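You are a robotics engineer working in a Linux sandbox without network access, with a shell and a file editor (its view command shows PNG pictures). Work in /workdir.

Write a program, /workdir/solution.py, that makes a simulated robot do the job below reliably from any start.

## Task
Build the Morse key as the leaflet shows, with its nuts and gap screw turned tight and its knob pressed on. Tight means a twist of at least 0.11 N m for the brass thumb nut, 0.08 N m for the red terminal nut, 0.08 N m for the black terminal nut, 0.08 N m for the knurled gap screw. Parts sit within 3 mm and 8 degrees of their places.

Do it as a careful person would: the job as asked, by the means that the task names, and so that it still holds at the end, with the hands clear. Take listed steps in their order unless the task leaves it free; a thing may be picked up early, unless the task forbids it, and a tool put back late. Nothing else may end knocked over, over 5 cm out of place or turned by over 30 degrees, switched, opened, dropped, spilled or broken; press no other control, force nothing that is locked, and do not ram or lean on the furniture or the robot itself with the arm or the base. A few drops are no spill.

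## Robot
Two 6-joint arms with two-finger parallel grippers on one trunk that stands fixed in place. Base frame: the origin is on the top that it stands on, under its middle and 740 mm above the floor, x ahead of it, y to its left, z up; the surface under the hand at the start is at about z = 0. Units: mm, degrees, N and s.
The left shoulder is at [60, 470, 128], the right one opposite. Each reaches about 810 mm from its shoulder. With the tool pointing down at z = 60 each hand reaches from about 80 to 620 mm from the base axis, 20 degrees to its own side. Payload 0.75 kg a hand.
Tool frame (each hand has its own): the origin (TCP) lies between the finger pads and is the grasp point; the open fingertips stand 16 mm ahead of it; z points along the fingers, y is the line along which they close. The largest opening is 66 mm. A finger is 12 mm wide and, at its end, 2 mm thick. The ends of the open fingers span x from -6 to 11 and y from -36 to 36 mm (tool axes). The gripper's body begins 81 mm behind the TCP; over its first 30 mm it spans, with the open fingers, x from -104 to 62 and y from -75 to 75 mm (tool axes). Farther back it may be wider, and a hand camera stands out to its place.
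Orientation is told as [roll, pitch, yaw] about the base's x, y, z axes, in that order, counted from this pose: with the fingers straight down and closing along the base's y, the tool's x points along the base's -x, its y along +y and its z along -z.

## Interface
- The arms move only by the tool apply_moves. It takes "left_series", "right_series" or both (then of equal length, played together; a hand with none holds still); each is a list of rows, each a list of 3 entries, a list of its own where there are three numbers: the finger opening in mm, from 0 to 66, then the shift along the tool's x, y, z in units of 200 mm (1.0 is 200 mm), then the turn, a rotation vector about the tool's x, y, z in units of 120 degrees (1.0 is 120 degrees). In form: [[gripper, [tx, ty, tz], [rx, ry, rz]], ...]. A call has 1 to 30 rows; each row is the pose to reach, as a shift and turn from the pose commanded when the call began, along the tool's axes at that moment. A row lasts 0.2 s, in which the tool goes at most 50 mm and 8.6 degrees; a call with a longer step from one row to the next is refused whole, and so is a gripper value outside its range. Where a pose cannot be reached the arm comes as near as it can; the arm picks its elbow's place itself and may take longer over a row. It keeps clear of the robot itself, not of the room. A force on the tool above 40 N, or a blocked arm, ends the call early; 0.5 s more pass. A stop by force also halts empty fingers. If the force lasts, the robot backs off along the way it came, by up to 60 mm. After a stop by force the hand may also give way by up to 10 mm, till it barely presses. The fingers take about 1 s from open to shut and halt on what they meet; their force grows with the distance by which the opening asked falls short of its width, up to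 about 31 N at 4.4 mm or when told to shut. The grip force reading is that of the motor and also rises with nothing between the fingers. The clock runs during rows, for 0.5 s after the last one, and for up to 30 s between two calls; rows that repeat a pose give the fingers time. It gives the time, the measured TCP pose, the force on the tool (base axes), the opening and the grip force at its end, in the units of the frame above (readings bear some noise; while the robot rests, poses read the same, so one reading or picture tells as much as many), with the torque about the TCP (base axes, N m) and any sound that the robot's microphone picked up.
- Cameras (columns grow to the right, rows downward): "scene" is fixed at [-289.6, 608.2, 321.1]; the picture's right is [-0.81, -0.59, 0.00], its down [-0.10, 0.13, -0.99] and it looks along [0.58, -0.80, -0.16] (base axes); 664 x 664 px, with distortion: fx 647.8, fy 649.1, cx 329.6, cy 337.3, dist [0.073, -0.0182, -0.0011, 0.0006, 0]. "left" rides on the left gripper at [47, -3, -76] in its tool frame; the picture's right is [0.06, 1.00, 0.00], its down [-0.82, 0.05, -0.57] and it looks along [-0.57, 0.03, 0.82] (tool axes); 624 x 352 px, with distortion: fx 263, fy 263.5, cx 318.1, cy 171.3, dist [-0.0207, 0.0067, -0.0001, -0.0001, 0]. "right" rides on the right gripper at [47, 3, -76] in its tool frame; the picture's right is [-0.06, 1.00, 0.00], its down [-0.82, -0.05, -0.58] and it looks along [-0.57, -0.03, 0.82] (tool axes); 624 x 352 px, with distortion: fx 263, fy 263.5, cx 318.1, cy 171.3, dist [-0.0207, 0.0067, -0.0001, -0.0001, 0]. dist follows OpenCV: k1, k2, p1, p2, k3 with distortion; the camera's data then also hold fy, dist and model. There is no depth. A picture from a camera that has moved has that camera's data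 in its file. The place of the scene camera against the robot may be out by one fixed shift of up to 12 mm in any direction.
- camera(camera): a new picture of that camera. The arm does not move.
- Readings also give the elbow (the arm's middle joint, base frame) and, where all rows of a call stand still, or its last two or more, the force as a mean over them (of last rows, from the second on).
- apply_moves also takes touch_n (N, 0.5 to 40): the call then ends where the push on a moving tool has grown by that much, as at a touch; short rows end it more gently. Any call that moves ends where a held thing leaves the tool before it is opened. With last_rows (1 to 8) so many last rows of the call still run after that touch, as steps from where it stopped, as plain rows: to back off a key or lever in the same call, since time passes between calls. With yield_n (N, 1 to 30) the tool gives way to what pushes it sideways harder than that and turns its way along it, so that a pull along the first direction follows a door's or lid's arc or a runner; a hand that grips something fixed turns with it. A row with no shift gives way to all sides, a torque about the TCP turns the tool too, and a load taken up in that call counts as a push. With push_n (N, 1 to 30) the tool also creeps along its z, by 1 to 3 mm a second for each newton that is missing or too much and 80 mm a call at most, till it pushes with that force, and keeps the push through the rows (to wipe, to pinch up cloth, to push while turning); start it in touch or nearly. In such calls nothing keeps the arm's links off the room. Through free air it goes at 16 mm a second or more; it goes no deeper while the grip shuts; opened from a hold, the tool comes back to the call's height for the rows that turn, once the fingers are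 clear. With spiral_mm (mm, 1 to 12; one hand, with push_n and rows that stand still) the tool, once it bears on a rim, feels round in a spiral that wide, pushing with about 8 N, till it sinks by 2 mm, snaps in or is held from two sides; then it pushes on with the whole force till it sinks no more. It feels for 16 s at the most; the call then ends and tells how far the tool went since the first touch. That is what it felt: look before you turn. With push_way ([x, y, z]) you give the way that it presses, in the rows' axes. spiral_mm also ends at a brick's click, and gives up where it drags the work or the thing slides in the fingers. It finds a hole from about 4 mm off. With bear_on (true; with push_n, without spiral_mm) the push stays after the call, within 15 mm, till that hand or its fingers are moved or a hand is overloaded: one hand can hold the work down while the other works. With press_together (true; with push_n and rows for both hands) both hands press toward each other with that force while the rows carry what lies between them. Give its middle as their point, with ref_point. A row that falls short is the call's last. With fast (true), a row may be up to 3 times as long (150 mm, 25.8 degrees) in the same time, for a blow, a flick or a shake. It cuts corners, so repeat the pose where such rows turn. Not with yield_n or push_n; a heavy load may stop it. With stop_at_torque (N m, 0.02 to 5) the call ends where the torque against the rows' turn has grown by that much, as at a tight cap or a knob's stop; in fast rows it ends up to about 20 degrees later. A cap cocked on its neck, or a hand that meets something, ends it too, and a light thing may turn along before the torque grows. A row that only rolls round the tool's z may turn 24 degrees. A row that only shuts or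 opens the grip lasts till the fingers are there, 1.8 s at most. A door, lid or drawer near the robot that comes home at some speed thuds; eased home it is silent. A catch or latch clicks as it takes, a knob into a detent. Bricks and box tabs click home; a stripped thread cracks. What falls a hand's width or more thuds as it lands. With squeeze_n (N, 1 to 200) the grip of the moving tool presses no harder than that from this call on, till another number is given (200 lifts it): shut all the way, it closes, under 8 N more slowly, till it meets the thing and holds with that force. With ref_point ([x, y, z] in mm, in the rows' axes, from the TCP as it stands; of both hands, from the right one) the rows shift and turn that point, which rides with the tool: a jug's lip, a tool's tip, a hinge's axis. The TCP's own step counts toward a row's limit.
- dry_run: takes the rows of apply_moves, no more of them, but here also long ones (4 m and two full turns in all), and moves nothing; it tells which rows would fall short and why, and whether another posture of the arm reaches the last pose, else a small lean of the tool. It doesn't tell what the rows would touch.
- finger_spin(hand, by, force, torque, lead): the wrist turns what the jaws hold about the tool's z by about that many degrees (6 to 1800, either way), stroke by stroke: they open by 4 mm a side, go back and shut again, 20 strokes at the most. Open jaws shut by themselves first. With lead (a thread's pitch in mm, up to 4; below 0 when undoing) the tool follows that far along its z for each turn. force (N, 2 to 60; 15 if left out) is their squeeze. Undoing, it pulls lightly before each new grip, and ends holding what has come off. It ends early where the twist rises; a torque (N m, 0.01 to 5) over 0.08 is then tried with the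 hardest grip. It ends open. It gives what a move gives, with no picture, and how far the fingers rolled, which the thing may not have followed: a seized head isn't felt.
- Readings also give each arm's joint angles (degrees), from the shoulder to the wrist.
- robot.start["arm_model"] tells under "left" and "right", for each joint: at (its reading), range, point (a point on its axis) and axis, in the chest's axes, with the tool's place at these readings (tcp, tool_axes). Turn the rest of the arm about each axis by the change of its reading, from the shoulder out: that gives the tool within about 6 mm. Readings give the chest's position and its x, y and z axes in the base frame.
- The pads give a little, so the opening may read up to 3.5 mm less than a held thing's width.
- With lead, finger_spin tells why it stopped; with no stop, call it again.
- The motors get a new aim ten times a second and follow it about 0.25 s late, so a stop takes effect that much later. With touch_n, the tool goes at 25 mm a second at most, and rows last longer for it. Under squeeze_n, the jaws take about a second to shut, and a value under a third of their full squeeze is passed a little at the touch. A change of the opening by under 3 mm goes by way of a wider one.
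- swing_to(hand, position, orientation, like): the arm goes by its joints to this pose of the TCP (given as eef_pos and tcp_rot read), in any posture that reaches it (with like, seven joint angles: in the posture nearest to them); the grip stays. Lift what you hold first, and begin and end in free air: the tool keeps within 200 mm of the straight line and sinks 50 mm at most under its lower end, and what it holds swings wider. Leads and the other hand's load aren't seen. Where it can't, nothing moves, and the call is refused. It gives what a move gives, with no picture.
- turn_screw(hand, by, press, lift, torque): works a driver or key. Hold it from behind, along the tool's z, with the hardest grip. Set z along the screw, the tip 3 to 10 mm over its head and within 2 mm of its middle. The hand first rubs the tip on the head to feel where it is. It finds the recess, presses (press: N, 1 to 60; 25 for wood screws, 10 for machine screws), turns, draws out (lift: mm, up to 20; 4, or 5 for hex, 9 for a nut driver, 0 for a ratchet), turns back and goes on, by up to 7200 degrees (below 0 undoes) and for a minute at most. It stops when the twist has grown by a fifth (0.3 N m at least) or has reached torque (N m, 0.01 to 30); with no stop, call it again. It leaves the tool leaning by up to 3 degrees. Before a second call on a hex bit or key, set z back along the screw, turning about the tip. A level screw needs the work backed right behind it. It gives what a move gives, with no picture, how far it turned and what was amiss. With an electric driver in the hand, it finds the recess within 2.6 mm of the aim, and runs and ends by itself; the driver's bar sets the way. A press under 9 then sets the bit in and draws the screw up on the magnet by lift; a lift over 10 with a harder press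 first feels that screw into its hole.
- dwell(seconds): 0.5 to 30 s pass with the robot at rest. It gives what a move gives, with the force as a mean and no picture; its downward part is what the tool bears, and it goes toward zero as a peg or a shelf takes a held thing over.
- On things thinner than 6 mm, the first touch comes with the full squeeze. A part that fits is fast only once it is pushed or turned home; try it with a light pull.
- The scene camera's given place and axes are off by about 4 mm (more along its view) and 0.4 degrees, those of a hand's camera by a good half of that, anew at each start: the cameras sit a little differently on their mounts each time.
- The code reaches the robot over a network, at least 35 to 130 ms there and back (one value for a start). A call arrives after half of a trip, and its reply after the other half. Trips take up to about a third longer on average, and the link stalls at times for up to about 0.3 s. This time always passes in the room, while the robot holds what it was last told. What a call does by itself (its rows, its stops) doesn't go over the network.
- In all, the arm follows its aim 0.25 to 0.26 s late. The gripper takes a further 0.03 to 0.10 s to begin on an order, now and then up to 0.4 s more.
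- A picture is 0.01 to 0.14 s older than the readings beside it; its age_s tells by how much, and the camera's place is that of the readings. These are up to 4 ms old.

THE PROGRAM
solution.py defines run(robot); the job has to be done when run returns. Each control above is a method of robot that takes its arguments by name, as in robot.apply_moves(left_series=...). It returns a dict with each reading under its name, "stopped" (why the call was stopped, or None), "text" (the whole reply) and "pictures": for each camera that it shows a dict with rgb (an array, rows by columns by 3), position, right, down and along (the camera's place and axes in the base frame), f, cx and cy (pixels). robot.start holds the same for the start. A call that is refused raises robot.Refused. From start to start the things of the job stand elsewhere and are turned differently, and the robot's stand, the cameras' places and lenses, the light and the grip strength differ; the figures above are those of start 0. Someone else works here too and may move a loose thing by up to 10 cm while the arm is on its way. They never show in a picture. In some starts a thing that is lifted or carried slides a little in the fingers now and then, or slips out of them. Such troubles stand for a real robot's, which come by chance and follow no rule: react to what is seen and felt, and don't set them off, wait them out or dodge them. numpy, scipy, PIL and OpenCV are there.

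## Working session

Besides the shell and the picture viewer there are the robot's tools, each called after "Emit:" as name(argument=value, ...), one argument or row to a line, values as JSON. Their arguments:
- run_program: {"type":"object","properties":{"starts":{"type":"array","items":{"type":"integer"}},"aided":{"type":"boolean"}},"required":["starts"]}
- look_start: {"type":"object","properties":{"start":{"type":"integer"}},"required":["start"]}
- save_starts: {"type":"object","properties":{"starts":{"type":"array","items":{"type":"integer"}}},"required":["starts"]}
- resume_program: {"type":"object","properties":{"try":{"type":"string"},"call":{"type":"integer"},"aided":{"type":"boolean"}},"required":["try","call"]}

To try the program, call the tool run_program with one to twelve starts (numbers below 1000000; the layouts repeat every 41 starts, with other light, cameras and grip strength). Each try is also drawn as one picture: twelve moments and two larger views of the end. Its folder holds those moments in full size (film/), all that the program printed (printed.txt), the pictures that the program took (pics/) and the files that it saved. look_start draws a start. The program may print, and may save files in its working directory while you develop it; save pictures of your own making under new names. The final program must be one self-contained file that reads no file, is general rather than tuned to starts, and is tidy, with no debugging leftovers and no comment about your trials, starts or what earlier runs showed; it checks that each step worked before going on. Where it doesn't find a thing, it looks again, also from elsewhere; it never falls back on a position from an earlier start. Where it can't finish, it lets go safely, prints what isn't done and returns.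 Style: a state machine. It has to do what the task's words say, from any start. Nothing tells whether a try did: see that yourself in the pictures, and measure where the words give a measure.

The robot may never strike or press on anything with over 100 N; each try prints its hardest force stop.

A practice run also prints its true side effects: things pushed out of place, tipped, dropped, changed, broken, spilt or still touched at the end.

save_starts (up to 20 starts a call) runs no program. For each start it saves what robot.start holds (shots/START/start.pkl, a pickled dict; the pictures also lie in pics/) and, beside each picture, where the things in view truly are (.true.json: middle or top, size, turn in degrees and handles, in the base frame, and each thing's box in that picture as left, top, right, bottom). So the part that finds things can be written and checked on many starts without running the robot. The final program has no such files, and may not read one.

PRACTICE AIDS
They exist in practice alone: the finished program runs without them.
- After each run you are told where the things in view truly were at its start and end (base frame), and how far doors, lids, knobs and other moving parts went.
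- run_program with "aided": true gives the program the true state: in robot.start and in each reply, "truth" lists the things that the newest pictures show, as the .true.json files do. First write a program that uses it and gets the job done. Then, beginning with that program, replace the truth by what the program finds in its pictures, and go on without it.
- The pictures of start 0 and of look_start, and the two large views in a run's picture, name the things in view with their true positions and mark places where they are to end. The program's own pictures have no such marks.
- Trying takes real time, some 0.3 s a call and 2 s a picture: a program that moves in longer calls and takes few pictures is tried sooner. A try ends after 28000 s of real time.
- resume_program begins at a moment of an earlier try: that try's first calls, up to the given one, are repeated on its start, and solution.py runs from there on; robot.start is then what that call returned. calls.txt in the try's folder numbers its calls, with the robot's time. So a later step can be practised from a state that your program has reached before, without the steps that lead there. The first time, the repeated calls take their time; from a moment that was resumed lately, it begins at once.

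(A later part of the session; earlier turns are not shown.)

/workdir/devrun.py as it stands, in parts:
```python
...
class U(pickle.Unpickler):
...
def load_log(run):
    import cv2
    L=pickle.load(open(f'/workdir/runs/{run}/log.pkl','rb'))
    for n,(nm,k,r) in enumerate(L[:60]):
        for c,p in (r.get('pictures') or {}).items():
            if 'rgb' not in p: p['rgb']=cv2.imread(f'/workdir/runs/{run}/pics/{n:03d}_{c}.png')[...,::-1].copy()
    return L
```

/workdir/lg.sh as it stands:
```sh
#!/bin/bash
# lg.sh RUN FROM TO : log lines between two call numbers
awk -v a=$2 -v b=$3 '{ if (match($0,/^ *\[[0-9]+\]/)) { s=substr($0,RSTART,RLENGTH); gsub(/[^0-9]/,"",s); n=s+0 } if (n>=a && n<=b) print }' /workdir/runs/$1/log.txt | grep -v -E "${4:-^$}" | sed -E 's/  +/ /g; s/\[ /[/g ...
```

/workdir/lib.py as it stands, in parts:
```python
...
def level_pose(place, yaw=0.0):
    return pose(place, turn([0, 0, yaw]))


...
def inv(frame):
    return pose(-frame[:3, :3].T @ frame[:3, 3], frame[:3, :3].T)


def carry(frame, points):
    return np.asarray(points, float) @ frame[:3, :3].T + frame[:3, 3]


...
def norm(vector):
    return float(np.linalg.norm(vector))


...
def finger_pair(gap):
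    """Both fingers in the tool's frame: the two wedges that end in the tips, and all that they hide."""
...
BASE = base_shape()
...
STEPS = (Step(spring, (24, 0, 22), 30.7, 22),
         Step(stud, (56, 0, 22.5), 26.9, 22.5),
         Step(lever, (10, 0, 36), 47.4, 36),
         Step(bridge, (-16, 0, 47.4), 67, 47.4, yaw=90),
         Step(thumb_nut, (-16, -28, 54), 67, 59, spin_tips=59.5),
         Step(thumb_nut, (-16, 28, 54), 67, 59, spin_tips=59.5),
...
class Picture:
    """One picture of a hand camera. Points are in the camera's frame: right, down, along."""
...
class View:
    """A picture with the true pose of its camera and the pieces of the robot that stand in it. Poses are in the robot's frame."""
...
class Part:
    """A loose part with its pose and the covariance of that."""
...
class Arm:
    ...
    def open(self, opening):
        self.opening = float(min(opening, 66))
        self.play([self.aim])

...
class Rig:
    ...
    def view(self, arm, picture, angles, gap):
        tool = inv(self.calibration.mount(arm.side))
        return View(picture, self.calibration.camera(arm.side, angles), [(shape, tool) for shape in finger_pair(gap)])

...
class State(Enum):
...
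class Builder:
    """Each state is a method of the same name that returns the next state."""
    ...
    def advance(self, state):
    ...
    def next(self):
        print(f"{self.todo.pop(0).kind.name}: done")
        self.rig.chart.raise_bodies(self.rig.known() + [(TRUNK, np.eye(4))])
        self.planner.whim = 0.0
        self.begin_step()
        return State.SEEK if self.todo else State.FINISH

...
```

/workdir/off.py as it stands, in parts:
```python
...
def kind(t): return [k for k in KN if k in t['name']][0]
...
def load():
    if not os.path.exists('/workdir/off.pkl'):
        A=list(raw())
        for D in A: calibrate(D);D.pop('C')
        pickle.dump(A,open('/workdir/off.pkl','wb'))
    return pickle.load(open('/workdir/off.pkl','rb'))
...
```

```bash
cd /workdir; W=220 N=90 ./lg.sh 030_start108 75 225 'base \['; sed -n 108,114p runs/030_start108/calls.txt | cut -c1-250
```

```text
[75] t=107 coil spring: CHECK
 [76] base q0.60 n1173 [-0.6 0.1 0. ] 
 [76] seen s10 q0.62 c [351. -83.2 38.2] tilt 1 key [24.3 0.1 22.4] true [349, -84, 38] z0 31.0 tilt 0 yaw -140.0
 [76] seen s11 q0.63 c [351.9 -83.4 39.4] tilt 9 key [24.4 2. 23.7] true [349, -84, 38] z0 31.0 tilt 0 yaw -140.0
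[76] t=107 coil spring: NEXT
coil spring: done
[76] t=107 contact stud: SEEK
 [78] base q0.60 n447 [-0.6 -1. 0.2] 
 [78] identify contact stud s17 c [368.4 106.9 15.6] tilt 0 head 0 true [367, 106, 16] z0 9.0 tilt 0 yaw 77.0
 [78] identify gap screw s-0 c [365.6 110.3 24.9] tilt 0 head 0 true [183, 20, 16] z0 0.0 tilt 0 yaw -43.0
[78] t=113 contact stud: GRASP
 plan left yaw 150 lean 0 grip 0 open 29 cost 0.0 joints [-50. 30. 85. -1. 64. 159.] 0.6s
 [80] base q0.51 n754 [0.4 1.1 0.2] 
 [80] seen s19 q0.63 c [367.7 106.7 16.3] tilt 0 true [367, 106, 16] z0 9.0 tilt 0 yaw 77.0
 [82] base q0.49 n603 [-0.1 0.1 -0.1] 
 [82] seen s17 q0.52 c [367.7 106.6 16.2] tilt 0 true [367, 106, 16] z0 9.0 tilt 0 yaw 77.0
 [82] seen s16 q0.49 c [368.3 106.4 15.6] tilt 179 true [367, 106, 16] z0 9.0 tilt 0 yaw 77.0
 [85] settle x3 miss [-0. 0. -0.9] P-1 lead 8 tilt 0.8 l87
 [86] settle x1 miss [0.3 0.3 -0.9] P-0 lead 7 tilt 0.8 l87
 [87] shut gap 12.0
 [88] base q0.23 n472 [0.3 0.1 -0.1] 
 [88] seen s-1 q0.22 c [367.5 106.4 16. ] tilt 0 true [367, 106, 15] z0 9.0 tilt 0 yaw 77.0
 [88] seen s2 q0.25 c [367.1 106.6 15.3] tilt 1 true [367, 106, 15] z0 9.0 tilt 0 yaw 77.0
[89] t=130 contact stud: SET_DOWN
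 set down at [166. 38. 0.] tilt 0 lean 1 cost 0.0 [-77. 25. 96. -0. 58. 161.]
 [93] settle x3 miss [-0.1 -0.1 0.2] P-1 lead 6 tilt 1.0 l97
 [95] bear_down x2 miss [-0.6 0.3 -2.8] P5 lead 9 tilt 1.2 l97
 push -2 z 23.6 P0 lead 4 tilt 1.3
[98] t=141 contact stud: SEEK
 [100] base q0.68 n282 [-1.4 3.3 -0.4] 
 [100] identify contact stud s18 c [166.9 39.3 6.7] tilt 0 head 0 true [167, 40, 7] z0 0.0 tilt 0 yaw 47.0
 [100] identify gap screw s3 c [170.5 30. 8.6] tilt 90 head 126 true [183, 20, 16] z0 0.0 tilt 0 yaw -43.0
[100] t=147 contact stud: GRASP
 plan right yaw -75 lean 0 grip 0 open 29 cost 0.1 joints [78. 39. 71. 0. 71. 152.] 0.5s
 [103] base q0.21 n78 [-1.1 3.1 1. ] 
 [103] seen s9 q0.38 c [167. 40.3 6.8] tilt 0 true [167, 40, 7] z0 0.0 tilt 0 yaw 47.0
 [105] base q0.31 n36 [3. -5.3 -2.4] 
 [105] seen s21 q0.53 c [166.9 40.5 6.9] tilt 1 true [167, 40, 7] z0 0.0 tilt 0 yaw 47.0
 [105] seen s20 q0.51 c [166.8 41. 6.2] tilt 180 true [167, 40, 7] z0 0.0 tilt 0 yaw 47.0
 [109] settle x4 miss [0.4 0.3 1.9] P-0 lead 0 tilt 0.8 r71
 [110] settle x1 miss [0.5 0.1 -0.7] P-0 lead 0 tilt 0.7 r71
 [111] shut gap 11.6
 [112] base q0.07 n94 [-1.6 -1. 1.5] 
 [112] seen s4 q0.24 c [166.2 39.9 7. ] tilt 1 true [166, 39, 7] z0 0.0 tilt 0 yaw 47.0
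 [112] seen s4 q0.24 c [166.2 40. 7.2] tilt 1 true [166, 39, 7] z0 0.0 tilt 0 yaw 47.0
[113] t=168 contact stud: INSERT
 [115] base q0.58 n810 [0.6 0.3 0.2] 
 [115] seen s19 q0.54 c [351.6 -114.4 66.8] tilt 1 key [55.9 1.8 51.3] true [351, -116, 66] z0 60.0 tilt 1 yaw -148.0
 [115] seen s21 q0.58 c [351.6 -114.4 66.9] tilt 2 key [55.8 1.8 51.4] true [351, -116, 66] z0 60.0 tilt 1 yaw -148.0
 [118] settle x3 miss [0.1 0. 0.1] P-0 lead 4 tilt 1.2 r87
 [119] base q0.57 n820 [0.1 0.2 -0. ] 
 [119] seen s18 q0.54 c [349.8 -114.6 50.4] tilt 2 key [56.2 -0.1 34.9] true [349, -116, 50] z0 43.0 tilt 1 yaw -148.0
 [119] seen s18 q0.55 c [349.7 -114.7 50.6] tilt 2 key [56.3 -0.1 35.1] true [349, -116, 50] z0 43.0 tilt 1 yaw -148.0
 [124] settle x5 miss [-0.1 0. 1.6] P-2 lead 1 tilt 1.2 r87
 [126] bear_down x2 miss [-0.4 0.1 1.6] P-3 lead 2 tilt 1.2 r88
 [129] bear_down x3 miss [-0.3 -0.3 0.1] P7 lead 8 tilt 1.5 r88
 push -2 z 51.9 P-3 lead -1 tilt 1.5
[132] t=189 contact stud: CHECK
 [133] base q0.52 n1107 [0.1 -0. -0. ] 
 [133] seen s14 q0.63 c [350.2 -114.3 39.2] tilt 1 key [55.9 0.3 23.7] true [349, -116, 38] z0 31.0 tilt 0 yaw -148.0
 [133] seen s15 q0.62 c [350.6 -114.5 40.4] tilt 5 key [56. 1.2 24.9] true [349, -116, 38] z0 31.0 tilt 0 yaw -148.0
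[133] t=189 contact stud: NEXT
contact stud: done
[133] t=189 lever: SEEK
 [135] base q0.38 n513 [-0.9 -0.6 -0.3] 
 [135] identify lever s75 c [483.3 -61.8 32. ] tilt 1 head -90 true [484, -64, 32] z0 19.0 tilt 0 yaw -90.0
[135] t=193 lever: GRASP
 plan right yaw -90 lean 6 grip 6 open 29 cost 0.7 joints [42. 52. 44. 4. 80. 130.] 0.1s
 [137] base q0.42 n703 [-1.1 -0.2 0.7] 
 [137] seen s66 q0.55 c [483.8 -62. 32.8] tilt 1 true [484, -64, 32] z0 19.0 tilt 0 yaw -90.0
 [139] base q0.36 n446 [-0.2 0.2 -0.1] 
 [139] seen s110 q0.57 c [484. -61.9 33.3] tilt 1 true [484, -64, 32] z0 19.0 tilt 0 yaw -90.0
 [143] settle x4 miss [-0.6 -0.6 -1.4] P0 lead 4 tilt 0.2 r43
 [144] settle x1 miss [0.5 -0.1 0.1] P-1 lead 3 tilt 0.1 r44
 [145] shut gap 11.7
 [146] base q0.11 n318 [-0. 0. -0.1] 
 [146] seen s44 q0.41 c [483.2 -62.7 33.2] tilt 1 true [483, -64, 32] z0 19.0 tilt 0 yaw -90.0
 [146] seen s44 q0.41 c [483.2 -63.7 33. ] tilt 1 true [483, -64, 32] z0 19.0 tilt 0 yaw -90.0
[147] t=211 lever: INSERT
 [149] base q0.55 n713 [0.2 -0.1 -0. ] 
 [149] seen s41 q0.36 c [347.2 -67.9 92.1] tilt 0 key [8.8 -1. 70.1] true [348, -68, 91] z0 78.0 tilt 1 yaw -90.0
 [149] seen s44 q0.37 c [347.2 -68.9 91.8] tilt 0 key [9.7 -1. 69.8] true [348, -68, 91] z0 78.0 tilt 1 yaw -90.0
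 [151] settle x2 miss [-0.3 0.4 -0.4] P-1 lead 2 tilt 0.4 r80
 [152] base q0.55 n855 [-0.2 0.1 0.1] 
 [152] seen s42 q0.36 c [348.6 -69.4 78.1] tilt 1 key [10.3 0.3 56.1] true [349, -70, 77] z0 63.0 tilt 1 yaw -90.0
 [152] seen s51 q0.38 c [348.6 -70.2 78.5] tilt 2 key [11.4 0.4 56.5] true [349, -70, 77] z0 63.0 tilt 1 yaw -90.0
 [154] settle x2 miss [0.4 0. -0.8] P-1 lead 2 tilt 1.3 r80
 [159] bear_down x5 miss [-1. -1.9 1.8] P3 lead 6 tilt 0.6 r81
 [159] bear_down x0 miss [-1. -1.9 -9.6] P3 lead 6 tilt 0.6 r81
 stir 1.5 h 44.2 P6 lead 5 tilt 0.6
108 161.4 s apply_moves
109 162.1 s apply_moves
110 162.9 s apply_moves
111 165.1 s apply_moves
112 165.2 s camera
113 167.6 s apply_moves
114 173.6 s apply_moves
```

```bash
cd /workdir; W=170 N=70 ./lg.sh 030_start108 159 250 'base \[|identify|plan'; echo; W=170 N=50 ./lg.sh 030_start98 135 180 'base \[|identify|plan'
```

```text
 [159] bear_down x5 miss [-1. -1.9 1.8] P3 lead 6 tilt 0.6 r81
 [159] bear_down x0 miss [-1. -1.9 -9.6] P3 lead 6 tilt 0.6 r81
 stir 1.5 h 44.2 P6 lead 5 tilt 0.6
 [160] bear_down x0 miss [-0.9 -1.4 -8.2] P6 lead 5 tilt 0.6 r81
 stir 2.3 h 44.1 P5 lead 5 tilt 0.8
 [161] bear_down x0 miss [-0.8 -1.3 -8.1] P5 lead 5 tilt 0.8 r81
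 stir 3.2 h 44.0 P4 lead 5 tilt 1.0
 [163] bear_down x1 miss [-0.4 -1.4 -8. ] P5 lead 8 tilt 0.8 r81
lever: it didn't go in
 push -2 z 65.4 P3 lead -0 tilt 0.9
[165] t=233 lever: INSERT
 [167] base q0.56 n726 [0. -0. 0.2] 
 [167] seen s48 q0.38 c [347.8 -69. 92. ] tilt 6 key [8.3 -0.5 70.1] true [349, -69, 91] z0 66.0 tilt 9 yaw -90.0
 [167] seen s67 q0.42 c [347.8 -70. 91.9] tilt 8 key [8.9 -0.5 70. ] true [349, -69, 91] z0 66.0 tilt 9 yaw -90.0
 [169] base q0.50 n859 [0.1 0.1 -0.3] 
 [169] seen s59 q0.40 c [348.9 -68.3 91.4] tilt 2 key [8.7 0.6 69.4] true [350, -68, 90] z0 75.0 tilt 1 yaw -90.0
 [169] seen s79 q0.45 c [349. -67.4 92.8] tilt 3 key [7.5 0.6 70.8] true [350, -68, 90] z0 75.0 tilt 1 yaw -90.0
 [171] base q0.53 n660 [0. 0.1 -0.2] 
 [171] seen s81 q0.46 c [350.6 -69.1 91.7] tilt 0 key [10. 2.2 69.7] true [351, -70, 89] z0 73.0 tilt 2 yaw -90.0
 [171] seen s83 q0.46 c [350.5 -69.4 90.9] tilt 1 key [10.4 2.1 68.9] true [351, -70, 89] z0 73.0 tilt 2 yaw -90.0
 [173] settle x2 miss [0.6 0.7 0.2] P-0 lead 1 tilt 0.5 r71
 [174] base q0.54 n838 [0. -0.2 -0.1] 
 [174] seen s74 q0.44 c [347.8 -69.8 77.6] tilt 1 key [10.8 -0.6 55.6] true [349, -71, 75] z0 59.0 tilt 2 yaw -90.0
 [174] seen s74 q0.44 c [347.8 -70.6 77.6] tilt 0 key [11.5 -0.6 55.6] true [349, -71, 75] z0 59.0 tilt 2 yaw -90.0
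 [176] settle x2 miss [0. 0.1 -0.8] P-0 lead 2 tilt 0.5 r71
 [179] bear_down x3 miss [0.6 0.6 2.3] P-0 lead 2 tilt 0.6 r72
 [183] bear_down x4 miss [1.1 -1.3 -2.9] P8 lead 8 tilt 0.8 r72
 push -2 z 58.5 P-1 lead -0 tilt 0.9
[186] t=254 lever: CHECK
 [187] base q0.44 n1050 [-0. -0. 0.2] 
 [187] seen s53 q0.47 c [348. -67. 62.5] tilt 2 key [7.3 -0.5 40.5] true [349, -69, 58] z0 45.0 tilt 0 yaw -90.0
 [187] seen s74 q0.56 c [348.1 -69.3 65. ] tilt 2 key [9.6 -0.3 43.1] true [349, -69, 58] z0 45.0 tilt 0 yaw -90.0
lever: it didn't stay in its place
[187] t=254 lever: GRASP
 [189] base q0.40 n1220 [0.2 -0. 0.4] 
 [189] seen s65 q0.54 c [348.3 -70. 65.2] tilt 2 key [10.4 -0.3 43.3] true [349, -69, 58] z0 45.0 tilt 0 yaw -90.0
 [191] base q0.43 n1256 [-0.2 -0. -0.1] 
 [191] seen s74 q0.53 c [348.2 -70. 65. ] tilt 1 key [10.4 -0.2 43. ] true [349, -69, 58] z0 45.0 tilt 0 yaw -90.0
 [195] settle x4 miss [1.3 -0.5 -0.3] P1 lead 4 tilt 0.4 r78
 [197] settle x2 miss [0.5 0.1 0.5] P0 lead 3 tilt 0.3 r78
 [198] shut gap 11.5
 [199] base q0.52 n1063 [-0.3 -0. -0.3] 
 [199] seen s47 q0.40 c [348.8 -69.8 63.5] tilt 2 key [10.1 0.5 41.5] true [350, -69, 58] z0 45.0 tilt 0 yaw -90.0
 [199] seen s49 q0.41 c [348.8 -70. 61.9] tilt 0 key [10.8 0.4 39.9] true [350, -69, 58] z0 45.0 tilt 0 yaw -90.0
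[200] t=269 lever: INSERT
 [202] base q0.53 n808 [0. 0. 0.] 
 [202] seen s57 q0.42 c [350. -68.4 90.8] tilt 0 key [9.1 1.6 68.8] true [351, -69, 86] z0 70.0 tilt 2 yaw -90.0
 [202] seen s64 q0.44 c [350. -67.7 90.4] tilt 1 key [8.3 1.6 68.4] true [351, -69, 86] z0 70.0 tilt 2 yaw -90.0
 [204] settle x2 miss [-0. 0.2 0.1] P-1 lead 1 tilt 1.0 r75
 [205] base q0.58 n756 [-0.1 -0. 0.1] 
 [205] seen s63 q0.43 c [348.4 -69.6 77.4] tilt 1 key [10.3 0.1 55.4] true [349, -70, 73] z0 57.0 tilt 2 yaw -90.0
 [205] seen s63 q0.43 c [348.4 -70.4 77.3] tilt 0 key [11.2 0.1 55.3] true [349, -70, 73] z0 57.0 tilt 2 yaw -90.0
 [207] settle x2 miss [0.3 0.2 0.2] P-2 lead 1 tilt 0.7 r76
 [210] bear_down x3 miss [0.5 -0.9 3. ] P-0 lead 2 tilt 1.0 r76
 [213] bear_down x3 miss [0.3 -1.2 -4.3] P7 lead 6 tilt 1.0 r77
 stir 1.5 h 40.2 P6 lead 6 tilt 1.3
 [214] bear_down x0 miss [-0. -1.5 -4.2] P6 lead 6 tilt 1.3 r77
 stir 2.3 h 40.1 P4 lead 6 tilt 1.3
 [215] bear_down x0 miss [-0.3 -1.2 -4.1] P4 lead 6 tilt 1.3 r77
 stir 3.2 h 40.1 P3 lead 6 tilt 1.4
 [217] bear_down x1 miss [-0.4 -1.5 -4.1] P5 lead 9 tilt 1.4 r77
 push -2 z 65.0 P-1 lead -1 tilt 1.4
[220] t=292 lever: CHECK
 [221] base q0.40 n1096 [0.1 -0.1 0.2] 
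 [221] seen s46 q0.45 c [348.7 -67.2 62.7] tilt 0 key [8.1 0.2 40.7] true [349, -69, 58] z0 45.0 tilt 0 yaw -90.0
 [221] seen s62 q0.52 c [348.8 -69.7 65.2] tilt 0 key [10.4 0.3 43.2] true [349, -69, 58] z0 45.0 tilt 0 yaw -90.0
lever: it didn't stay in its place
[221] t=292 lever: GRASP
 [223] base q0.40 n1039 [-0.1 0.1 0.2] 
 [223] seen s77 q0.50 c [349. -70.5 63.9] tilt 2 key [11.5 0.6 41.9] true [349, -69, 58] z0 45.0 tilt 0 yaw -90.0

 [135] base q0.43 n757 [-0.2 0.1 0.6] 
 [135] seen s46 q0.38 c [346. -73.3 88.4] tilt 1 key [12.2 0.5 66.4] true [350, -71, 87] z0 73.0 tilt 1 yaw -90.0
 [135] seen s60 q0.41 c [345.9 -74.1 89.5] tilt 2 key [12.7 0.4 67.5] true [350, -71, 87] z0 73.0 tilt 1 yaw -90.0
 [139] settle x4 miss [0.1 -0. 3.1] P-5 lead -5 tilt 1.2 r81
 [140] base q0.47 n1020 [-0.1 0.4 0. ] 
 [140] seen s35 q0.36 c [345.6 -71. 74.1] tilt 1 key [9.7 0. 52.1] true [349, -68, 71] z0 57.0 tilt 1 yaw -90.0
 [140] seen s37 q0.35 c [345.7 -70.4 72.7] tilt 1 key [9.3 0.1 50.7] true [349, -68, 71] z0 57.0 tilt 1 yaw -90.0
 [141] settle x1 miss [-0.2 -0.3 -1. ] P-5 lead -4 tilt 0.6 r81
 [147] bear_down x6 miss [-1. -2.3 1.6] P1 lead 3 tilt 1.2 r81
 [148] bear_down x1 miss [-1. -2. -9.3] P7 lead 5 tilt 1.2 r81
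 stir 1.5 h 45.2 P7 lead 5 tilt 1.2
 [149] bear_down x0 miss [-1. -2.1 -9.2] P7 lead 5 tilt 1.2 r81
 stir 2.3 h 44.9 P6 lead 5 tilt 1.3
 [150] bear_down x0 miss [-1. -1.9 -8.9] P6 lead 5 tilt 1.3 r81
 stir 3.2 h 44.8 P4 lead 5 tilt 1.2
 [152] bear_down x1 miss [-0.8 -1.8 -8.5] P10 lead 7 tilt 1.3 r82
lever: it didn't go in
 push -2 z 67.1 P-5 lead -7 tilt 1.4
[154] t=217 lever: INSERT
 [156] base q0.43 n735 [0. -0.2 0. ] 
 [156] seen s44 q0.37 c [347.1 -74.1 87.8] tilt 5 key [12. 1.5 65.8] true [351, -72, 86] z0 64.0 tilt 7 yaw -90.0
 [156] seen s56 q0.40 c [347.1 -74. 87.9] tilt 8 key [11.3 1.5 66. ] true [351, -72, 86] z0 64.0 tilt 7 yaw -90.0
 [158] base q0.49 n636 [-0.1 0.1 0.1] 
 [158] seen s73 q0.45 c [348.3 -74.3 88.3] tilt 1 key [13.2 2.8 66.3] true [352, -73, 87] z0 71.0 tilt 2 yaw -90.0
 [158] seen s73 q0.45 c [348.3 -74.3 88.3] tilt 1 key [13.1 2.8 66.3] true [352, -73, 87] z0 71.0 tilt 2 yaw -90.0
 [160] settle x2 miss [-0.2 -0.3 -0.3] P-1 lead -1 tilt 0.7 r71
 [161] base q0.48 n877 [0.1 0.3 0.1] 
 [161] seen s49 q0.38 c [345.6 -71.5 77.8] tilt 0 key [10.3 0. 55.8] true [349, -69, 76] z0 60.0 tilt 2 yaw -90.0
 [161] seen s49 q0.38 c [345.6 -71.6 77.5] tilt 1 key [10.4 0. 55.5] true [349, -69, 76] z0 60.0 tilt 2 yaw -90.0
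 [163] settle x2 miss [-0.3 -0.1 0. ] P-2 lead -2 tilt 0.4 r71
 [166] bear_down x3 miss [0.1 0.2 3.5] P-2 lead -2 tilt 0.5 r72
 [170] bear_down x4 miss [-0.3 -0.7 -1.7] P5 lead 3 tilt 0.7 r72
 push -2 z 60.4 P0 lead -4 tilt 0.7
[173] t=236 lever: CHECK
 [174] base q0.40 n1012 [-0.2 -0.3 0.2] 
 [174] seen s40 q0.43 c [346.2 -68.9 60.6] tilt 1 key [7.5 0.4 38.6] true [350, -69, 58] z0 45.0 tilt 0 yaw -90.0
 [174] seen s57 q0.49 c [346.3 -68.1 63.8] tilt 3 key [6.2 0.5 41.9] true [350, -69, 58] z0 45.0 tilt 0 yaw -90.0
[174] t=236 lever: NEXT
lever: done
[174] t=236 bridge: SEEK
 [177] base q0.69 n408 [0.1 0.2 -0.2] 
[177] t=244 bridge: GRASP
 [179] base q0.00 n0 [0. 0. 0.] 
 [179] seen s74 q0.69 c [416.8 124.6 21.4] tilt 1 true [419, 126, 22] z0 18.0 tilt 0 yaw -90.0
```

```bash
cd /workdir; cat jl.py; cat devrun.py; cat ov.py; cat rep.py | head -40
```

```text
from jd import *
run,side,a,b=sys.argv[1],sys.argv[2],int(sys.argv[3]),int(sys.argv[4]);np.set_printoptions(precision=1)
ch,(n,ok,cnt,t,aim,q,load,ft,gap)=joints(run)[side]
def rtz(a,i):
    p=ch.tool(a)[:3,3]-ch.tool(q[i0])[:3,3];return turn([0,0,-q[i0][0]])@p
I=np.flatnonzero((n>=a)&(n<=b));i0=I[0];print('q',q[i0])
f=lambda v:' '.join(f'{x:5.1f}' for x in v)
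for i in I: print(n[i],f'{cnt[i]:2d} da',f((aim[i]-aim[i-1])[:5]),'| dq',f((q[i]-q[i-1])[:5]),'| lag',f(wrap(aim-q)[i,1:3]),'| rtz',f(rtz(q[i],i)),'| F',f(turn([0,0,-q[i][0]])@ft[i,:3]))
"dev helpers: recording robot, checkpoints"
import pickle,os,sys,time,numpy as np
np.set_printoptions(precision=2,suppress=True,linewidth=170)
class Rec:
    def __init__(s,robot,n=0): s.r=robot;s.start=robot.start;s.Refused=robot.Refused;s.log=[('start',{},robot.start)];s.n=n;s.truth=robot.start.get('truth')
    def __getattr__(s,name):
        if name.startswith('__'): raise AttributeError(name)
        f=getattr(s.r,name)
        def call(**k):
            s.n+=1
            r=f(**k);s.log.append((name,k,dict(r,pictures={c:{a:b for a,b in p.items() if a!='rgb'} for c,p in r['pictures'].items()}) if r.get('pictures') else r))
            if r.get('truth'): s.truth=r['truth']
            return r
        return call
    def save(s): pickle.dump(s.log,open('log.pkl','wb'))
class P(pickle.Pickler):
    def persistent_id(s,o): return 'robot' if isinstance(o,Rec) else None
class U(pickle.Unpickler):
    def persistent_load(s,i): return s.robot
def checkpoint(obj,rec,tag=''):
    P(open(f'ck_{rec.n}.pkl','wb')).dump(obj);print(f'[ck {rec.n} {tag} t={rec.log[-1][2].get("time")}]')
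def restore(path,rec):
    u=U(open(path,'rb'));u.robot=rec;return u.load()

def load_log(run):
    import cv2
    L=pickle.load(open(f'/workdir/runs/{run}/log.pkl','rb'))
    for n,(nm,k,r) in enumerate(L[:60]):
        for c,p in (r.get('pictures') or {}).items():
            if 'rgb' not in p: p['rgb']=cv2.imread(f'/workdir/runs/{run}/pics/{n:03d}_{c}.png')[...,::-1].copy()
    return L
"ov.py run:call[:x0,y0,x1,y1] ... -> pics/a.png (overlays; raw with suffix r)"
import sys,cv2,glob,viz,os
ims=[];lab=[]
for a in sys.argv[1:]:
    p=a.split(':');run=p[0] if '_' in p[0] else sorted(glob.glob(f'/workdir/runs/*_start{p[0]}'))[-1].split('/')[-1];n=int(p[1].rstrip('r'))
    if p[1].endswith('r'): im=cv2.resize(cv2.imread(glob.glob(f'/workdir/runs/{run}/pics/{n:03d}_*.png')[0]),None,fx=2,fy=2,interpolation=cv2.INTER_CUBIC)
    else: im=cv2.imread(f'/workdir/runs/{run}/v{n:04d}.jpg')
    b=[int(v) for v in (p[2] if len(p)>2 else os.environ.get('B','0,0,1248,704')).split(',')];ims.append(im[b[1]:b[3],b[0]:b[2],::-1]);lab.append(f'{p[0]}:{n}')
viz.sheet(ims,int(os.environ.get('C',2)),fx=float(os.environ.get('F',1)),labels=lab)
"replay the first survey + calibration of logged runs; cached as compact views"
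from off import *
from devrun import load_log
import io,contextlib,tru
class Fake:
    class Refused(Exception): pass
    def __init__(s,L): s.L=L;s.start=L[0][2];s.i=0
    def nxt(s): return next(i for i in range(s.i+1,len(s.L)) if s.L[i][0]=='camera')
    def camera(s,**k): s.i=s.nxt();return s.L[s.i][2]
    def apply_moves(s,**k): r=dict(s.L[s.nxt()-1][2]);r['stopped']=None;r['text']='';return r
    swing_to=apply_moves
def survey(run):
    f=f'/workdir/runs/{run}/sv.pkl'
    if not os.path.exists(f):
        b=Builder(Fake(load_log(run)));s=State.SURVEY
        while s is not State.CHART: s=b.advance(s)
        shots=[r for n,k,r in b.rig.arm.robot.L[:50] if n=='camera'][:14]
        V=[dict(shot=r['pictures'][a.side],bal=a.balance,cam=v.camera,gap=g,tool=v.own[0][1]) for r,(a,p,q,g),v in zip(shots,b.shots,b.views())]
        pickle.dump((V,b.rig.key),open(f,'wb'))
    return pickle.load(open(f,'rb'))
def surveys(old=True):
    if old:
        for D in load(): yield D['n'],[v for v in D['views'] if v['tag']=='survey'],level_pose((349,-60,9),-90)
    for f in sorted(glob.glob('/workdir/runs/0*/log.txt')):
        run=f.split('/')[-2]
        if int(run[:3])>=28 and os.path.exists(f[:-3]+'pkl') and open(f).readline().startswith('[0]'): yield (int(run.split('start')[1]),*survey(run))
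def truths(n,key):
    "true centres, carried into the frame that the program uses"
    M=key@inv(level_pose((349,-60,9),-90))
    return [(KO[kind(t)],carry(M,t['centre'])) for t in tru.things(n%41) if any(k in t['name'] for k in KO) and 'morse' not in t['name']]
```

```bash
cd /workdir; export OMP_NUM_THREADS=1; cat jd.py | head -40; python3 jl.py 030_start98 right 139 153 | cut -c1-200;  python3 jl.py 030_start108 right 152 165 | cut -c1-200
```

```text
"joint data from a log: aims and measured angles"
import pickle,sys,numpy as np
from lib import *
np.set_printoptions(precision=2,suppress=True,linewidth=200)
def joints(run):
    L=pickle.load(open(f'/workdir/runs/{run}/log.pkl','rb'));st=L[0][2];out={}
    for side in('left','right'):
        ch=Chain(st,side);aim=read_tool(st,side);rows=[];ok=True
        for n,(nm,k,r) in enumerate(L):
            if nm=='swing_to' and k['hand']==side:
                aim=read_tool({side+'_eef_pos':k['position'],side+'_tcp_rot':k['orientation']},side);ok=True;cnt=0
            elif nm=='apply_moves' and side+'_series' in k:
                S=k[side+'_series'];cnt=len(S);tools=[aim@pose(np.array(s[1])*200,turn(np.array(s[2])*120)) for s in S]
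                if r['stopped'] and "row's line" in r['text']:
                    got=read_tool(r,side);line=[between(a,b,sh) for a,b in zip([aim]+tools,tools) for sh in np.linspace(0,1,21)]
                    aim=min(line,key=lambda t:norm(offset(t,got)));ok=False
                elif r['stopped'] or 'out of reach' in r['text']: aim=read_tool(r,side);ok=False
                else: aim=tools[-1]
            else: continue
            q=ch.solve(read_tool(r,side));rows.append((n,ok,cnt,r['time'],ch.solve(aim),q,ch.loads(q),np.array(r[side+'_ft_force']+r[side+'_wrist_torque']),r[side+'_finger_gap']))
        out[side]=ch,[np.array(c) for c in zip(*rows)]
    return out
if __name__=='__main__':
  for run in('028_start15','028_start38'):
    for side,(ch,(n,ok,cnt,t,aim,q,load,ft,gap)) in joints(run).items():
        dq=np.diff(q,axis=0,prepend=q[:1]);da=np.diff(aim,axis=0,prepend=aim[:1]);lag=wrap(aim-q);print(run,side,len(n),ok.sum())
        for j in range(6):
            s=''
            for sg in(1,-1):
                m=ok&(sg*dq[:,j]>.3)&(sg*da[:,j]>.3)&(np.abs(da[:,j])<(6 if j<5 else 400))
                if m.sum()>3: s+=f'  {sg:+d}: n{m.sum():3d} lag {np.percentile(lag[m,j],[10,50,90])} load {load[m,j].mean():.2f}'
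            print(' j',j,s)
q [ 54.9  27.7  80.6  -0.4  65.9 144.9]
139  1 da   0.1   0.0  -0.0   0.0  -0.6 | dq   0.0   0.0  -0.0   0.1  -0.7 | lag  -0.2  -0.5 | rtz   0.0   0.0   0.0 | F  -9.5  -0.3  -1.2
141  1 da  -0.0   0.0   0.2   0.0  -0.2 | dq   0.0   0.1  -0.1  -0.1   0.0 | lag  -0.3  -0.2 | rtz   0.1  -0.2  -0.7 | F -10.0  -0.3  -1.5
142  1 da   0.0   0.1   0.2  -0.0  -0.2 | dq   0.0  -0.0   0.1   0.0  -0.6 | lag  -0.1  -0.1 | rtz   1.9   0.1  -0.6 | F   0.8  -1.1   1.8
143  1 da   0.0   0.1   0.2  -0.0  -0.1 | dq   0.0   0.1   0.1  -0.0  -0.0 | lag  -0.1   0.0 | rtz   1.7   0.4  -1.3 | F   2.5   0.4   2.2
144  1 da  -0.0   0.1   0.2  -0.1  -0.1 | dq  -0.1   0.0   0.2   0.1  -0.4 | lag   0.0  -0.0 | rtz   2.1   0.1  -2.3 | F   3.6  -0.2   5.8
145  1 da   0.0   0.1   0.2   0.1  -0.3 | dq  -0.0   0.0   0.2   0.1  -0.3 | lag   0.1  -0.0 | rtz   2.1   0.1  -3.6 | F   2.9   0.4   5.8
146  1 da   0.0   0.1   0.2   0.1  -0.3 | dq   0.0   0.0   0.1  -0.1  -0.2 | lag   0.2   0.1 | rtz   2.2   0.1  -4.3 | F   2.0  -0.4   5.9
147  1 da  -0.0   0.1   0.2  -0.1  -0.1 | dq   0.0   0.2   0.0   0.1  -0.0 | lag   0.2   0.2 | rtz   2.0   0.4  -6.2 | F  -2.4  -0.3   4.6
148  1 da  -0.0   0.2   0.3  -0.0  -0.3 | dq  -0.0  -0.0   0.1   0.0  -0.1 | lag   0.4   0.4 | rtz   1.8   0.3  -6.7 | F   4.1   0.6  11.1
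149 10 da   0.0   0.0   0.0   0.0   0.0 | dq   0.0   0.0  -0.0  -0.0  -0.0 | lag   0.3   0.4 | rtz   1.9   0.3  -6.8 | F   3.8  -0.4  11.2
150 10 da   0.0   0.0   0.0   0.0   0.0 | dq   0.2  -0.1   0.1  -0.5  -0.2 | lag   0.4   0.3 | rtz   1.7   0.3  -7.0 | F   0.7   0.1   9.5
151 10 da   0.0   0.0   0.0   0.0   0.0 | dq  -0.1   0.0  -0.0   0.3   0.1 | lag   0.4   0.3 | rtz   1.5   0.5  -7.2 | F   2.2  -0.0   7.6
152  1 da  -0.0   0.2   0.3  -0.2  -0.3 | dq  -0.1  -0.0   0.1   0.2  -0.2 | lag   0.6   0.4 | rtz   1.5   0.3  -7.5 | F   5.1  -0.1  14.4
153  2 da  -0.0  -1.1  -0.8   0.4  -0.2 | dq   0.0  -0.0   0.0  -0.1  -0.0 | lag  -0.5  -0.4 | rtz   1.6   0.2  -7.3 | F  -7.5  -0.8  -0.7
q [ 52.7  28.   79.8   3.   68.8 140.1]
153  1 da  -0.0   0.2   0.6   0.4  -1.1 | dq  -0.0   0.3   0.3   0.2  -0.7 | lag  -0.1   0.7 | rtz   0.0   0.0   0.0 | F  -0.0   0.4   3.0
154  1 da  -0.0   0.0   0.3   0.2  -0.4 | dq   0.0  -0.0   0.3   0.2  -0.3 | lag  -0.1   0.7 | rtz  -0.2   0.9  -1.1 | F   0.5   0.2   2.2
155  1 da  -0.0   0.1   0.2  -0.1  -0.4 | dq  -0.1   0.0   0.3   0.1  -0.7 | lag  -0.0   0.6 | rtz   0.6   0.5  -3.1 | F   1.4   0.2   2.2
156  1 da   0.0   0.1   0.2   0.2  -0.5 | dq   0.0   0.0   0.2   0.1  -0.5 | lag   0.1   0.6 | rtz   1.6   0.7  -3.8 | F   1.3   0.3   5.8
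157  1 da   0.0   0.1   0.2  -0.0  -0.2 | dq  -0.1   0.1   0.2   0.3  -0.4 | lag   0.1   0.6 | rtz   2.0   0.8  -5.4 | F   4.7   0.5   4.4
158  1 da   0.0   0.1   0.2   0.3  -0.3 | dq   0.0  -0.0   0.2  -0.1  -0.2 | lag   0.3   0.6 | rtz   1.8   0.8  -6.1 | F   1.9  -1.1   6.3
159  1 da  -0.0   0.1   0.2  -0.1  -0.3 | dq   0.0   0.1  -0.0   0.0  -0.1 | lag   0.3   0.7 | rtz   2.1   0.9  -6.8 | F  -0.4   0.9   6.4
160 10 da   0.0   0.0   0.0   0.0   0.0 | dq  -0.1   0.0   0.2   0.1  -0.2 | lag   0.3   0.5 | rtz   1.6   0.7  -8.2 | F   2.8  -0.1   9.0
161 10 da   0.0   0.0   0.0   0.0   0.0 | dq   0.1  -0.0   0.1  -0.2  -0.1 | lag   0.3   0.4 | rtz   1.5   0.7  -8.3 | F   1.9   0.3   8.1
162 10 da   0.0   0.0   0.0   0.0   0.0 | dq   0.1   0.0  -0.0  -0.2   0.1 | lag   0.3   0.5 | rtz   1.2   1.2  -8.4 | F   0.4  -0.2   7.1
163  1 da  -0.0   0.2   0.3  -0.5  -0.6 | dq  -0.1   0.0  -0.0   0.2  -0.0 | lag   0.5   0.7 | rtz   1.3   1.1  -8.4 | F  -3.8   1.4   8.1
164  1 da  -0.0  -0.8  -0.2   0.3   0.1 | dq  -0.0  -0.0  -0.0  -0.0  -0.3 | lag  -0.3   0.6 | rtz   2.3   0.8  -8.2 | F   5.4   0.1   6.6
165  8 da  -0.0  -4.6  -7.3  -0.2   9.8 | dq  -0.1  -3.3  -6.2   0.0   9.3 | lag  -1.6  -0.5 | rtz   1.8   1.0  50.8 | F   1.9   0.2  -7.3
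```

```bash
cd /workdir; ls runs/030_start108/pics | head -20; ls runs/030_start108/pics | wc -l; grep -c camera runs/030_start108/calls.txt; ls runs/030_start108/ck_* | head -30 | tr '\n' ' '; cat ed.py; cat e.py | head -20; cat viz.py; du -sh runs; df -h . | tail -1
```

```text
000_left.json
000_left.png
000_right.json
000_right.png
000_scene.json
000_scene.png
003_right.json
003_right.png
006_right.json
006_right.png
008_right.json
008_right.png
010_right.json
010_right.png
013_right.json
013_right.png
015_right.json
015_right.png
017_right.json
017_right.png
206
100
runs/030_start108/ck_113.pkl runs/030_start108/ck_132.pkl runs/030_start108/ck_133.pkl runs/030_start108/ck_147.pkl runs/030_start108/ck_165.pkl runs/030_start108/ck_186.pkl runs/030_start108/ck_200.pkl runs/030_start108/ck_220.pkl runs/030_start108/ck_234.pkl runs/030_start108/ck_252.pkl runs/030_start108/ck_253.pkl runs/030_start108/ck_268.pkl runs/030_start108/ck_288.pkl runs/030_start108/ck_289.pkl runs/030_start108/ck_304.pkl runs/030_start108/ck_320.pkl runs/030_start108/ck_321.pkl runs/030_start108/ck_414.pkl runs/030_start108/ck_415.pkl runs/030_start108/ck_430.pkl runs/030_start108/ck_44.pkl runs/030_start108/ck_451.pkl runs/030_start108/ck_456.pkl runs/030_start108/ck_517.pkl runs/030_start108/ck_518.pkl runs/030_start108/ck_521.pkl runs/030_start108/ck_527.pkl runs/030_start108/ck_534.pkl runs/030_start108/ck_539.pkl runs/030_start108/ck_541.pkl import glob
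def sub(old,new,n=1):
    hits=[f for f in sorted(glob.glob('/workdir/src/*.py'))+['/workdir/dv.py'] if old in open(f).read()]
    assert len(hits)==1,(hits,old[:70]);t=open(hits[0]).read();assert n is None or t.count(old)==n,(t.count(old),old[:70]);open(hits[0],'w').write(t.replace(old,new))
def func(file,name,new,indent='    '):
    "replace a whole def (with decorators kept) by new text"
    f=glob.glob(f'/workdir/src/{file}*.py')[0];L=open(f).read().split('\n');a=[i for i,l in enumerate(L) if l.startswith(f'{indent}def {name}(')];assert len(a)==1,(name,a);a=a[0];b=a+1
    while b<len(L) and (not L[b].strip() or L[b].startswith(indent+' ')): b+=1
    while not L[b-1].strip(): b-=1
    if not new.strip(): b+=1
    L[a:b]=new.strip('\n').split('\n') if new.strip() else [];open(f,'w').write('\n'.join(L))
from ed import *
func('27','lying','''
    def lying(self):
        """Its shape when it lies: steel then shows by its edges alone, and polished brass in its own colour."""
        steel = self.stuff == STEEL
        return Shape(*(Solid(solid.points, MIRROR if steel else self.stuff if solid.stuff == MIRROR else solid.stuff, steel)
                       for solid in self.shape.solids if solid.stuff == HOLE or np.ptp(solid.points[:, 2]) > 1))
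''')
sub('''            part.score -= 0 if tilt == 0 else 2 if lying else 6
            parts.append(part)
    return max(parts, key=lambda part: part.score)''','''            part.score -= lying * (4 if kind.stuff == STEEL else 2)
            parts.append(part)
    best = max(parts, key=lambda part: part.score)
    if best.tilt > 135 and parts[0].score + 6 > best.score:
        parts[0].score, best = best.score, parts[0]
    return best''')
t=open('src/60_rig.py').read();a=t.index('SWEEP = ');b=t.index('TRAVEL_HEIGHT =')
open('src/60_rig.py','w').write(t[:a]+'''# The lanes along which the table is surveyed: distance from the middle, yaw toward it, height and far end.
LANES = ((190, 0, 230, 420), (100, 0, 165, 490), (290, 15, 165, 490), (190, -30, 190, 470))
'''+t[b:])
import cv2,pickle,numpy as np
def pics(run): return [e for e in pickle.load(open(f'/workdir/runs/{run}/log.pkl','rb')) if e['kind']=='pic']
def sheet(ims,cols=2,name='a',fx=1,labels=None):
    ims=[np.ascontiguousarray(i) for i in ims]
    if fx!=1: ims=[cv2.resize(i,None,fx=fx,fy=fx,interpolation=cv2.INTER_CUBIC if fx>1 else cv2.INTER_AREA) for i in ims]
    else: ims=[i.copy() for i in ims]
    if labels is not None:
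        for i,l in zip(ims,labels): cv2.putText(i,str(l),(4,14),0,.5,(255,255,0),1,cv2.LINE_AA)
    h=max(i.shape[0] for i in ims);w=max(i.shape[1] for i in ims)
    ims=[np.pad(i,((0,h-i.shape[0]),(0,w-i.shape[1]),(0,0))) for i in ims]
    while len(ims)%cols: ims.append(ims[0]*0)
    cv2.imwrite(f'/workdir/pics/{name}.png',np.vstack([np.hstack(ims[i:i+cols]) for i in range(0,len(ims),cols)])[...,::-1])
8.7G	runs
/dev/vda        252G   11G   71G  13% /
```

```bash
cd /workdir; export OMP_NUM_THREADS=1 OPENBLAS_NUM_THREADS=1
python3 - <<'E'
import re
t=open('devrun.py').read();a=t.index('def load_log')
open('devrun.py','w').write(t[:a]+'''def load_log(run,upto=10**9):
    import cv2,glob
    L=pickle.load(open(f'/workdir/runs/{run}/log.pkl','rb'))
    files=sorted(glob.glob(f'/workdir/runs/{run}/pics/*.png'),key=lambda f:int(f.split('/')[-1].split('_')[0]));files=[f for f in files if not f.split('/')[-1].startswith('000')]
    k=0
    for n,(nm,_,r) in enumerate(L):
        for c,p in (r.get('pictures') or {}).items():
            if n==0: p.setdefault('file',f'/workdir/runs/{run}/pics/000_{c}.png')
            elif k<len(files): p['file']=files[k];k+=1
    return L
def rgb_of(p):
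    import cv2
    return p['rgb'] if 'rgb' in p else cv2.imread(p['file'])[...,::-1].copy()
class Replay:
    "gives the logged replies in order"
    class Refused(Exception): pass
    class End(BaseException): pass
    def __init__(s,L,n=0): s.L=L;s.n=n;s.start=L[0][2];s.truth=None
    def __getattr__(s,name):
        if name.startswith('__'): raise AttributeError(name)
        def call(**k):
            s.n+=1
            if s.n>=len(s.L) or s.L[s.n][0]!=name: raise s.End()
            r=s.L[s.n][2];s.truth=r.get('truth') or s.truth
            return dict(r,pictures={c:dict(p,rgb=rgb_of(p)) for c,p in r['pictures'].items()}) if r.get('pictures') else r
        return call
''')
E
cat > cases.py <<'E'
"replay runs with the code that made them; store every look as a case"
import sys,pickle,io,contextlib,os
import lib
from lib import *
from devrun import load_log,Replay
NAMES={v:k for k,v in vars(lib).items() if isinstance(v,Kind)}
def make(run):
    L=load_log(run);R=Replay(L);C={};b=Builder(R);st=[State.SURVEY]
    old=Part.seen
    def seen(s,view,known):
        p=old(s,view,known)
        if sys._getframe(1).f_code.co_name!='identify':
            arm=b.rig.arm;shot=L[R.n][2]['pictures'][arm.side]
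            c=C.setdefault(R.n,dict(n=R.n,run=run,state=st[0].name,shot=shot,bal=arm.balance,cam=view.camera,gap=arm.gap,tool=view.own[0][1],key=b.rig.key,hand=arm.hand,
                step=STEPS.index(b.step),built=[(STEPS.index(k),at) for k,at in b.rig.built.items()],truth=R.truth,fits=[],held=b.held is not None,fastened=b.fastened))
            c['fits'].append((s.at,s.doubt,p.at,p.score))
        return p
    Part.seen=seen
    try:
        with contextlib.redirect_stdout(io.StringIO()):
            while st[0] is not State.DONE: st[0]=b.advance(st[0])
    except Replay.End: pass
    Part.seen=old;print(run,R.n,len(L),len(C));pickle.dump(list(C.values()),open(f'runs/{run}/cases.pkl','wb'))
if __name__=='__main__':
    for r in sys.argv[1:]: make(r)
E
(python3 cases.py 030_start108 030_start98 030_start83 030_start84 2>&1 | tail -8 &  python3 cases.py 030_start92 030_start95 030_start119 030_start100 2>&1 | tail -8; wait)
```

```text
030_start92 113 974 10
030_start95 189 1082 16
030_start119 320 1141 41
030_start100 900 901 55
030_start108 223 634 31
030_start98 791 1035 67
030_start83 923 924 75
030_start84 214 1507 14
```

```bash
cd /workdir; export OMP_NUM_THREADS=1 OPENBLAS_NUM_THREADS=1
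cat > cases.py <<'E'
"replay runs with the code that made them; store every look as a case"
import sys,pickle,io,contextlib,os,glob
import lib
from lib import *
from devrun import load_log,Replay,U
U.persistent_load=lambda s,i: s.robot if i=='robot' else STEPS[i[1]] if i[0]=='step' else getattr(lib,i[1])
def restore(run,n,R):
    u=U(open(f'/workdir/runs/{run}/ck_{n}.pkl','rb'));u.robot=R;b,st=u.load();b.refused=R.Refused;R.n=n;return b,st
def make(run):
    L=load_log(run);R=Replay(L);C={};st=[None];B=[None]
    old=Part.seen
    def seen(s,view,known):
        p=old(s,view,known);b=B[0]
        arm=b.rig.arm;shot=L[R.n][2]['pictures'][arm.side]
        c=C.setdefault(R.n,dict(n=R.n,run=run,state=st[0].name,shot=shot,bal=arm.balance,cam=view.camera,gap=arm.gap,tool=view.own[0][1],key=b.rig.key,hand=arm.hand,
            step=STEPS.index(b.step),built=[(STEPS.index(k),at) for k,at in b.rig.built.items()],truth=R.truth,fits=[],held=b.held is not None,fastened=b.fastened))
        if sys._getframe(1).f_code.co_name!='identify': c['fits'].append((s.at,s.doubt,p.at,p.score))
        return p
    Part.seen=seen
    cks=sorted(int(f.split('_')[-1][:-4]) for f in glob.glob(f'runs/{run}/ck_*.pkl'))
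    for n,nx in zip(cks,cks[1:]+[len(L)]):
        B[0],st[0]=restore(run,n,R)
        try:
            with contextlib.redirect_stdout(io.StringIO()):
                while st[0] not in(State.DONE,State.SURVEY,State.TIGHTEN) and R.n<nx: st[0]=B[0].advance(st[0])
        except Replay.End: pass
    Part.seen=old;print(run,len(C));pickle.dump(list(C.values()),open(f'runs/{run}/cases.pkl','wb'))
if __name__=='__main__':
    for r in sys.argv[1:]: make(r)
E
(python3 cases.py 030_start108 030_start98 030_start83 030_start84 2>&1 | tail -8 &  python3 cases.py 030_start92 030_start95 030_start119 030_start100 2>&1 | tail -8; wait)
cat > cs.py <<'E'
"helpers for stored cases"
import pickle,glob,numpy as np
import lib
from lib import *
from devrun import rgb_of
np.set_printoptions(precision=1,suppress=True,linewidth=200)
KN=dict(stud=stud,spring=spring,thumb=thumb_nut,gap=gap_screw,knob=knob,red=red_nut,black=black_nut,disc=disc,lever=lever,bridge=bridge)
def cases(pat='0*'):
    for f in sorted(glob.glob(f'/workdir/runs/{pat}/cases.pkl')): yield from pickle.load(open(f,'rb'))
def view_of(c): return View(Picture(dict(c['shot'],rgb=rgb_of(c['shot'])),c['bal']),c['cam'],[(s,c['tool']) for s in finger_pair(c['gap'])])
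def known_of(c): return [(BASE,c['key'])]+[(STEPS[i].kind.shape,c['key']@at) for i,at in c['built']]
def things(c):
    T=c['truth'];return (T['things'] if isinstance(T,dict) else T) or []
def true_of(c,kind,near):
    "true centre in the program's frame, tilt, yaw"
    base=[t for t in things(c) if 'morse' in t['name'] and 'leaflet' not in t['name']]
    M=c['key']@inv(level_pose((*base[0]['centre'][:2],9),base[0]['yaw']) if base else level_pose((349,-60,9),-90))
    T=[(carry(M,t['centre']),t['tilt'],t['yaw']) for t in things(c) if any(k in t['name'] and K is kind for k,K in KN.items()) and 'morse' not in t['name']]
    return min(T,key=lambda t:norm(t[0]-near)) if T else None
def centre(kind,at): return carry(at,[0,0,np.ptp(kind.shape.points[:,2])/2])
E
python3 - <<'E'
from cs import *
c=next(cases());print([ (t['name'],t['centre'],t['yaw']) for t in things(c)])
E
```

```text
030_start92 35
030_start95 104
030_start119 121
030_start100 77
030_start108 77
030_start98 93
030_start83 87
030_start84 166Traceback (most recent call last):
  File "<stdin>", line 2, in <module>
KeyError: 'yaw'
```

```bash
cd /workdir; export OMP_NUM_THREADS=1 OPENBLAS_NUM_THREADS=1
python3 - <<'E'
from cs import *
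c=[c for c in cases('030_start108') if c['n']==187][0];print([ (t['name'],t.get('centre'),t.get('yaw'),t.get('size')) for t in things(c)])
E
```

```text
[('contact stud', [349.0, -116.0, 38.0], -148.0, [13.0, 13.0, 13.0]), ('coil spring', [349.0, -84.0, 38.0], -140.0, [13.0, 13.0, 14.0]), ('key lever', [349.0, -69.0, 58.0], -90.0, [146.0, 35.0, 26.0]), ('bearing bridge', [419.0, 126.0, 22.0], -90.0, [76.0, 24.0, 7.0]), ('finger disc', [444.0, -239.0, 21.0], -90.0, [44.0, 44.0, 4.0]), ('brass thumb nut', [244.0, 183.0, 16.0], -139.0, [19.0, 19.0, 14.0]), ('brass thumb nut', [171.0, 113.0, 7.0], -108.0, [19.0, 19.0, 14.0]), ('knurled gap screw', [142.0, -18.0, 16.0], -70.0, [17.0, 17.0, 32.0]), ('key knob', [169.0, -333.0, 13.0], 1.0, [28.0, 28.0, 28.0]), ('red terminal nut', [234.0, -9.0, 18.0], -148.0, [18.0, 18.0, 17.0]), ('black terminal nut', [525.0, -251.0, 18.0], -158.0, [18.0, 18.0, 17.0]), ('key base', [349.0, -60.0, 43.0], -90.0, [200.0, 92.0, 67.0]), ('green work board', [374.0, -64.0, 14.0], -90.0, [580.0, 320.0, 28.0]), ('orange t-shirt', [278.0, 398.0, 51.0], None, None), ('morse key leaflet', [652.0, -31.0, 133.0], -90.0, [420.0, 193.0, 265.0]), ('folded blue t-shirt', [582.0, 387.0, 29.0], -89.0, [286.0, 372.0, 20.0])]
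```

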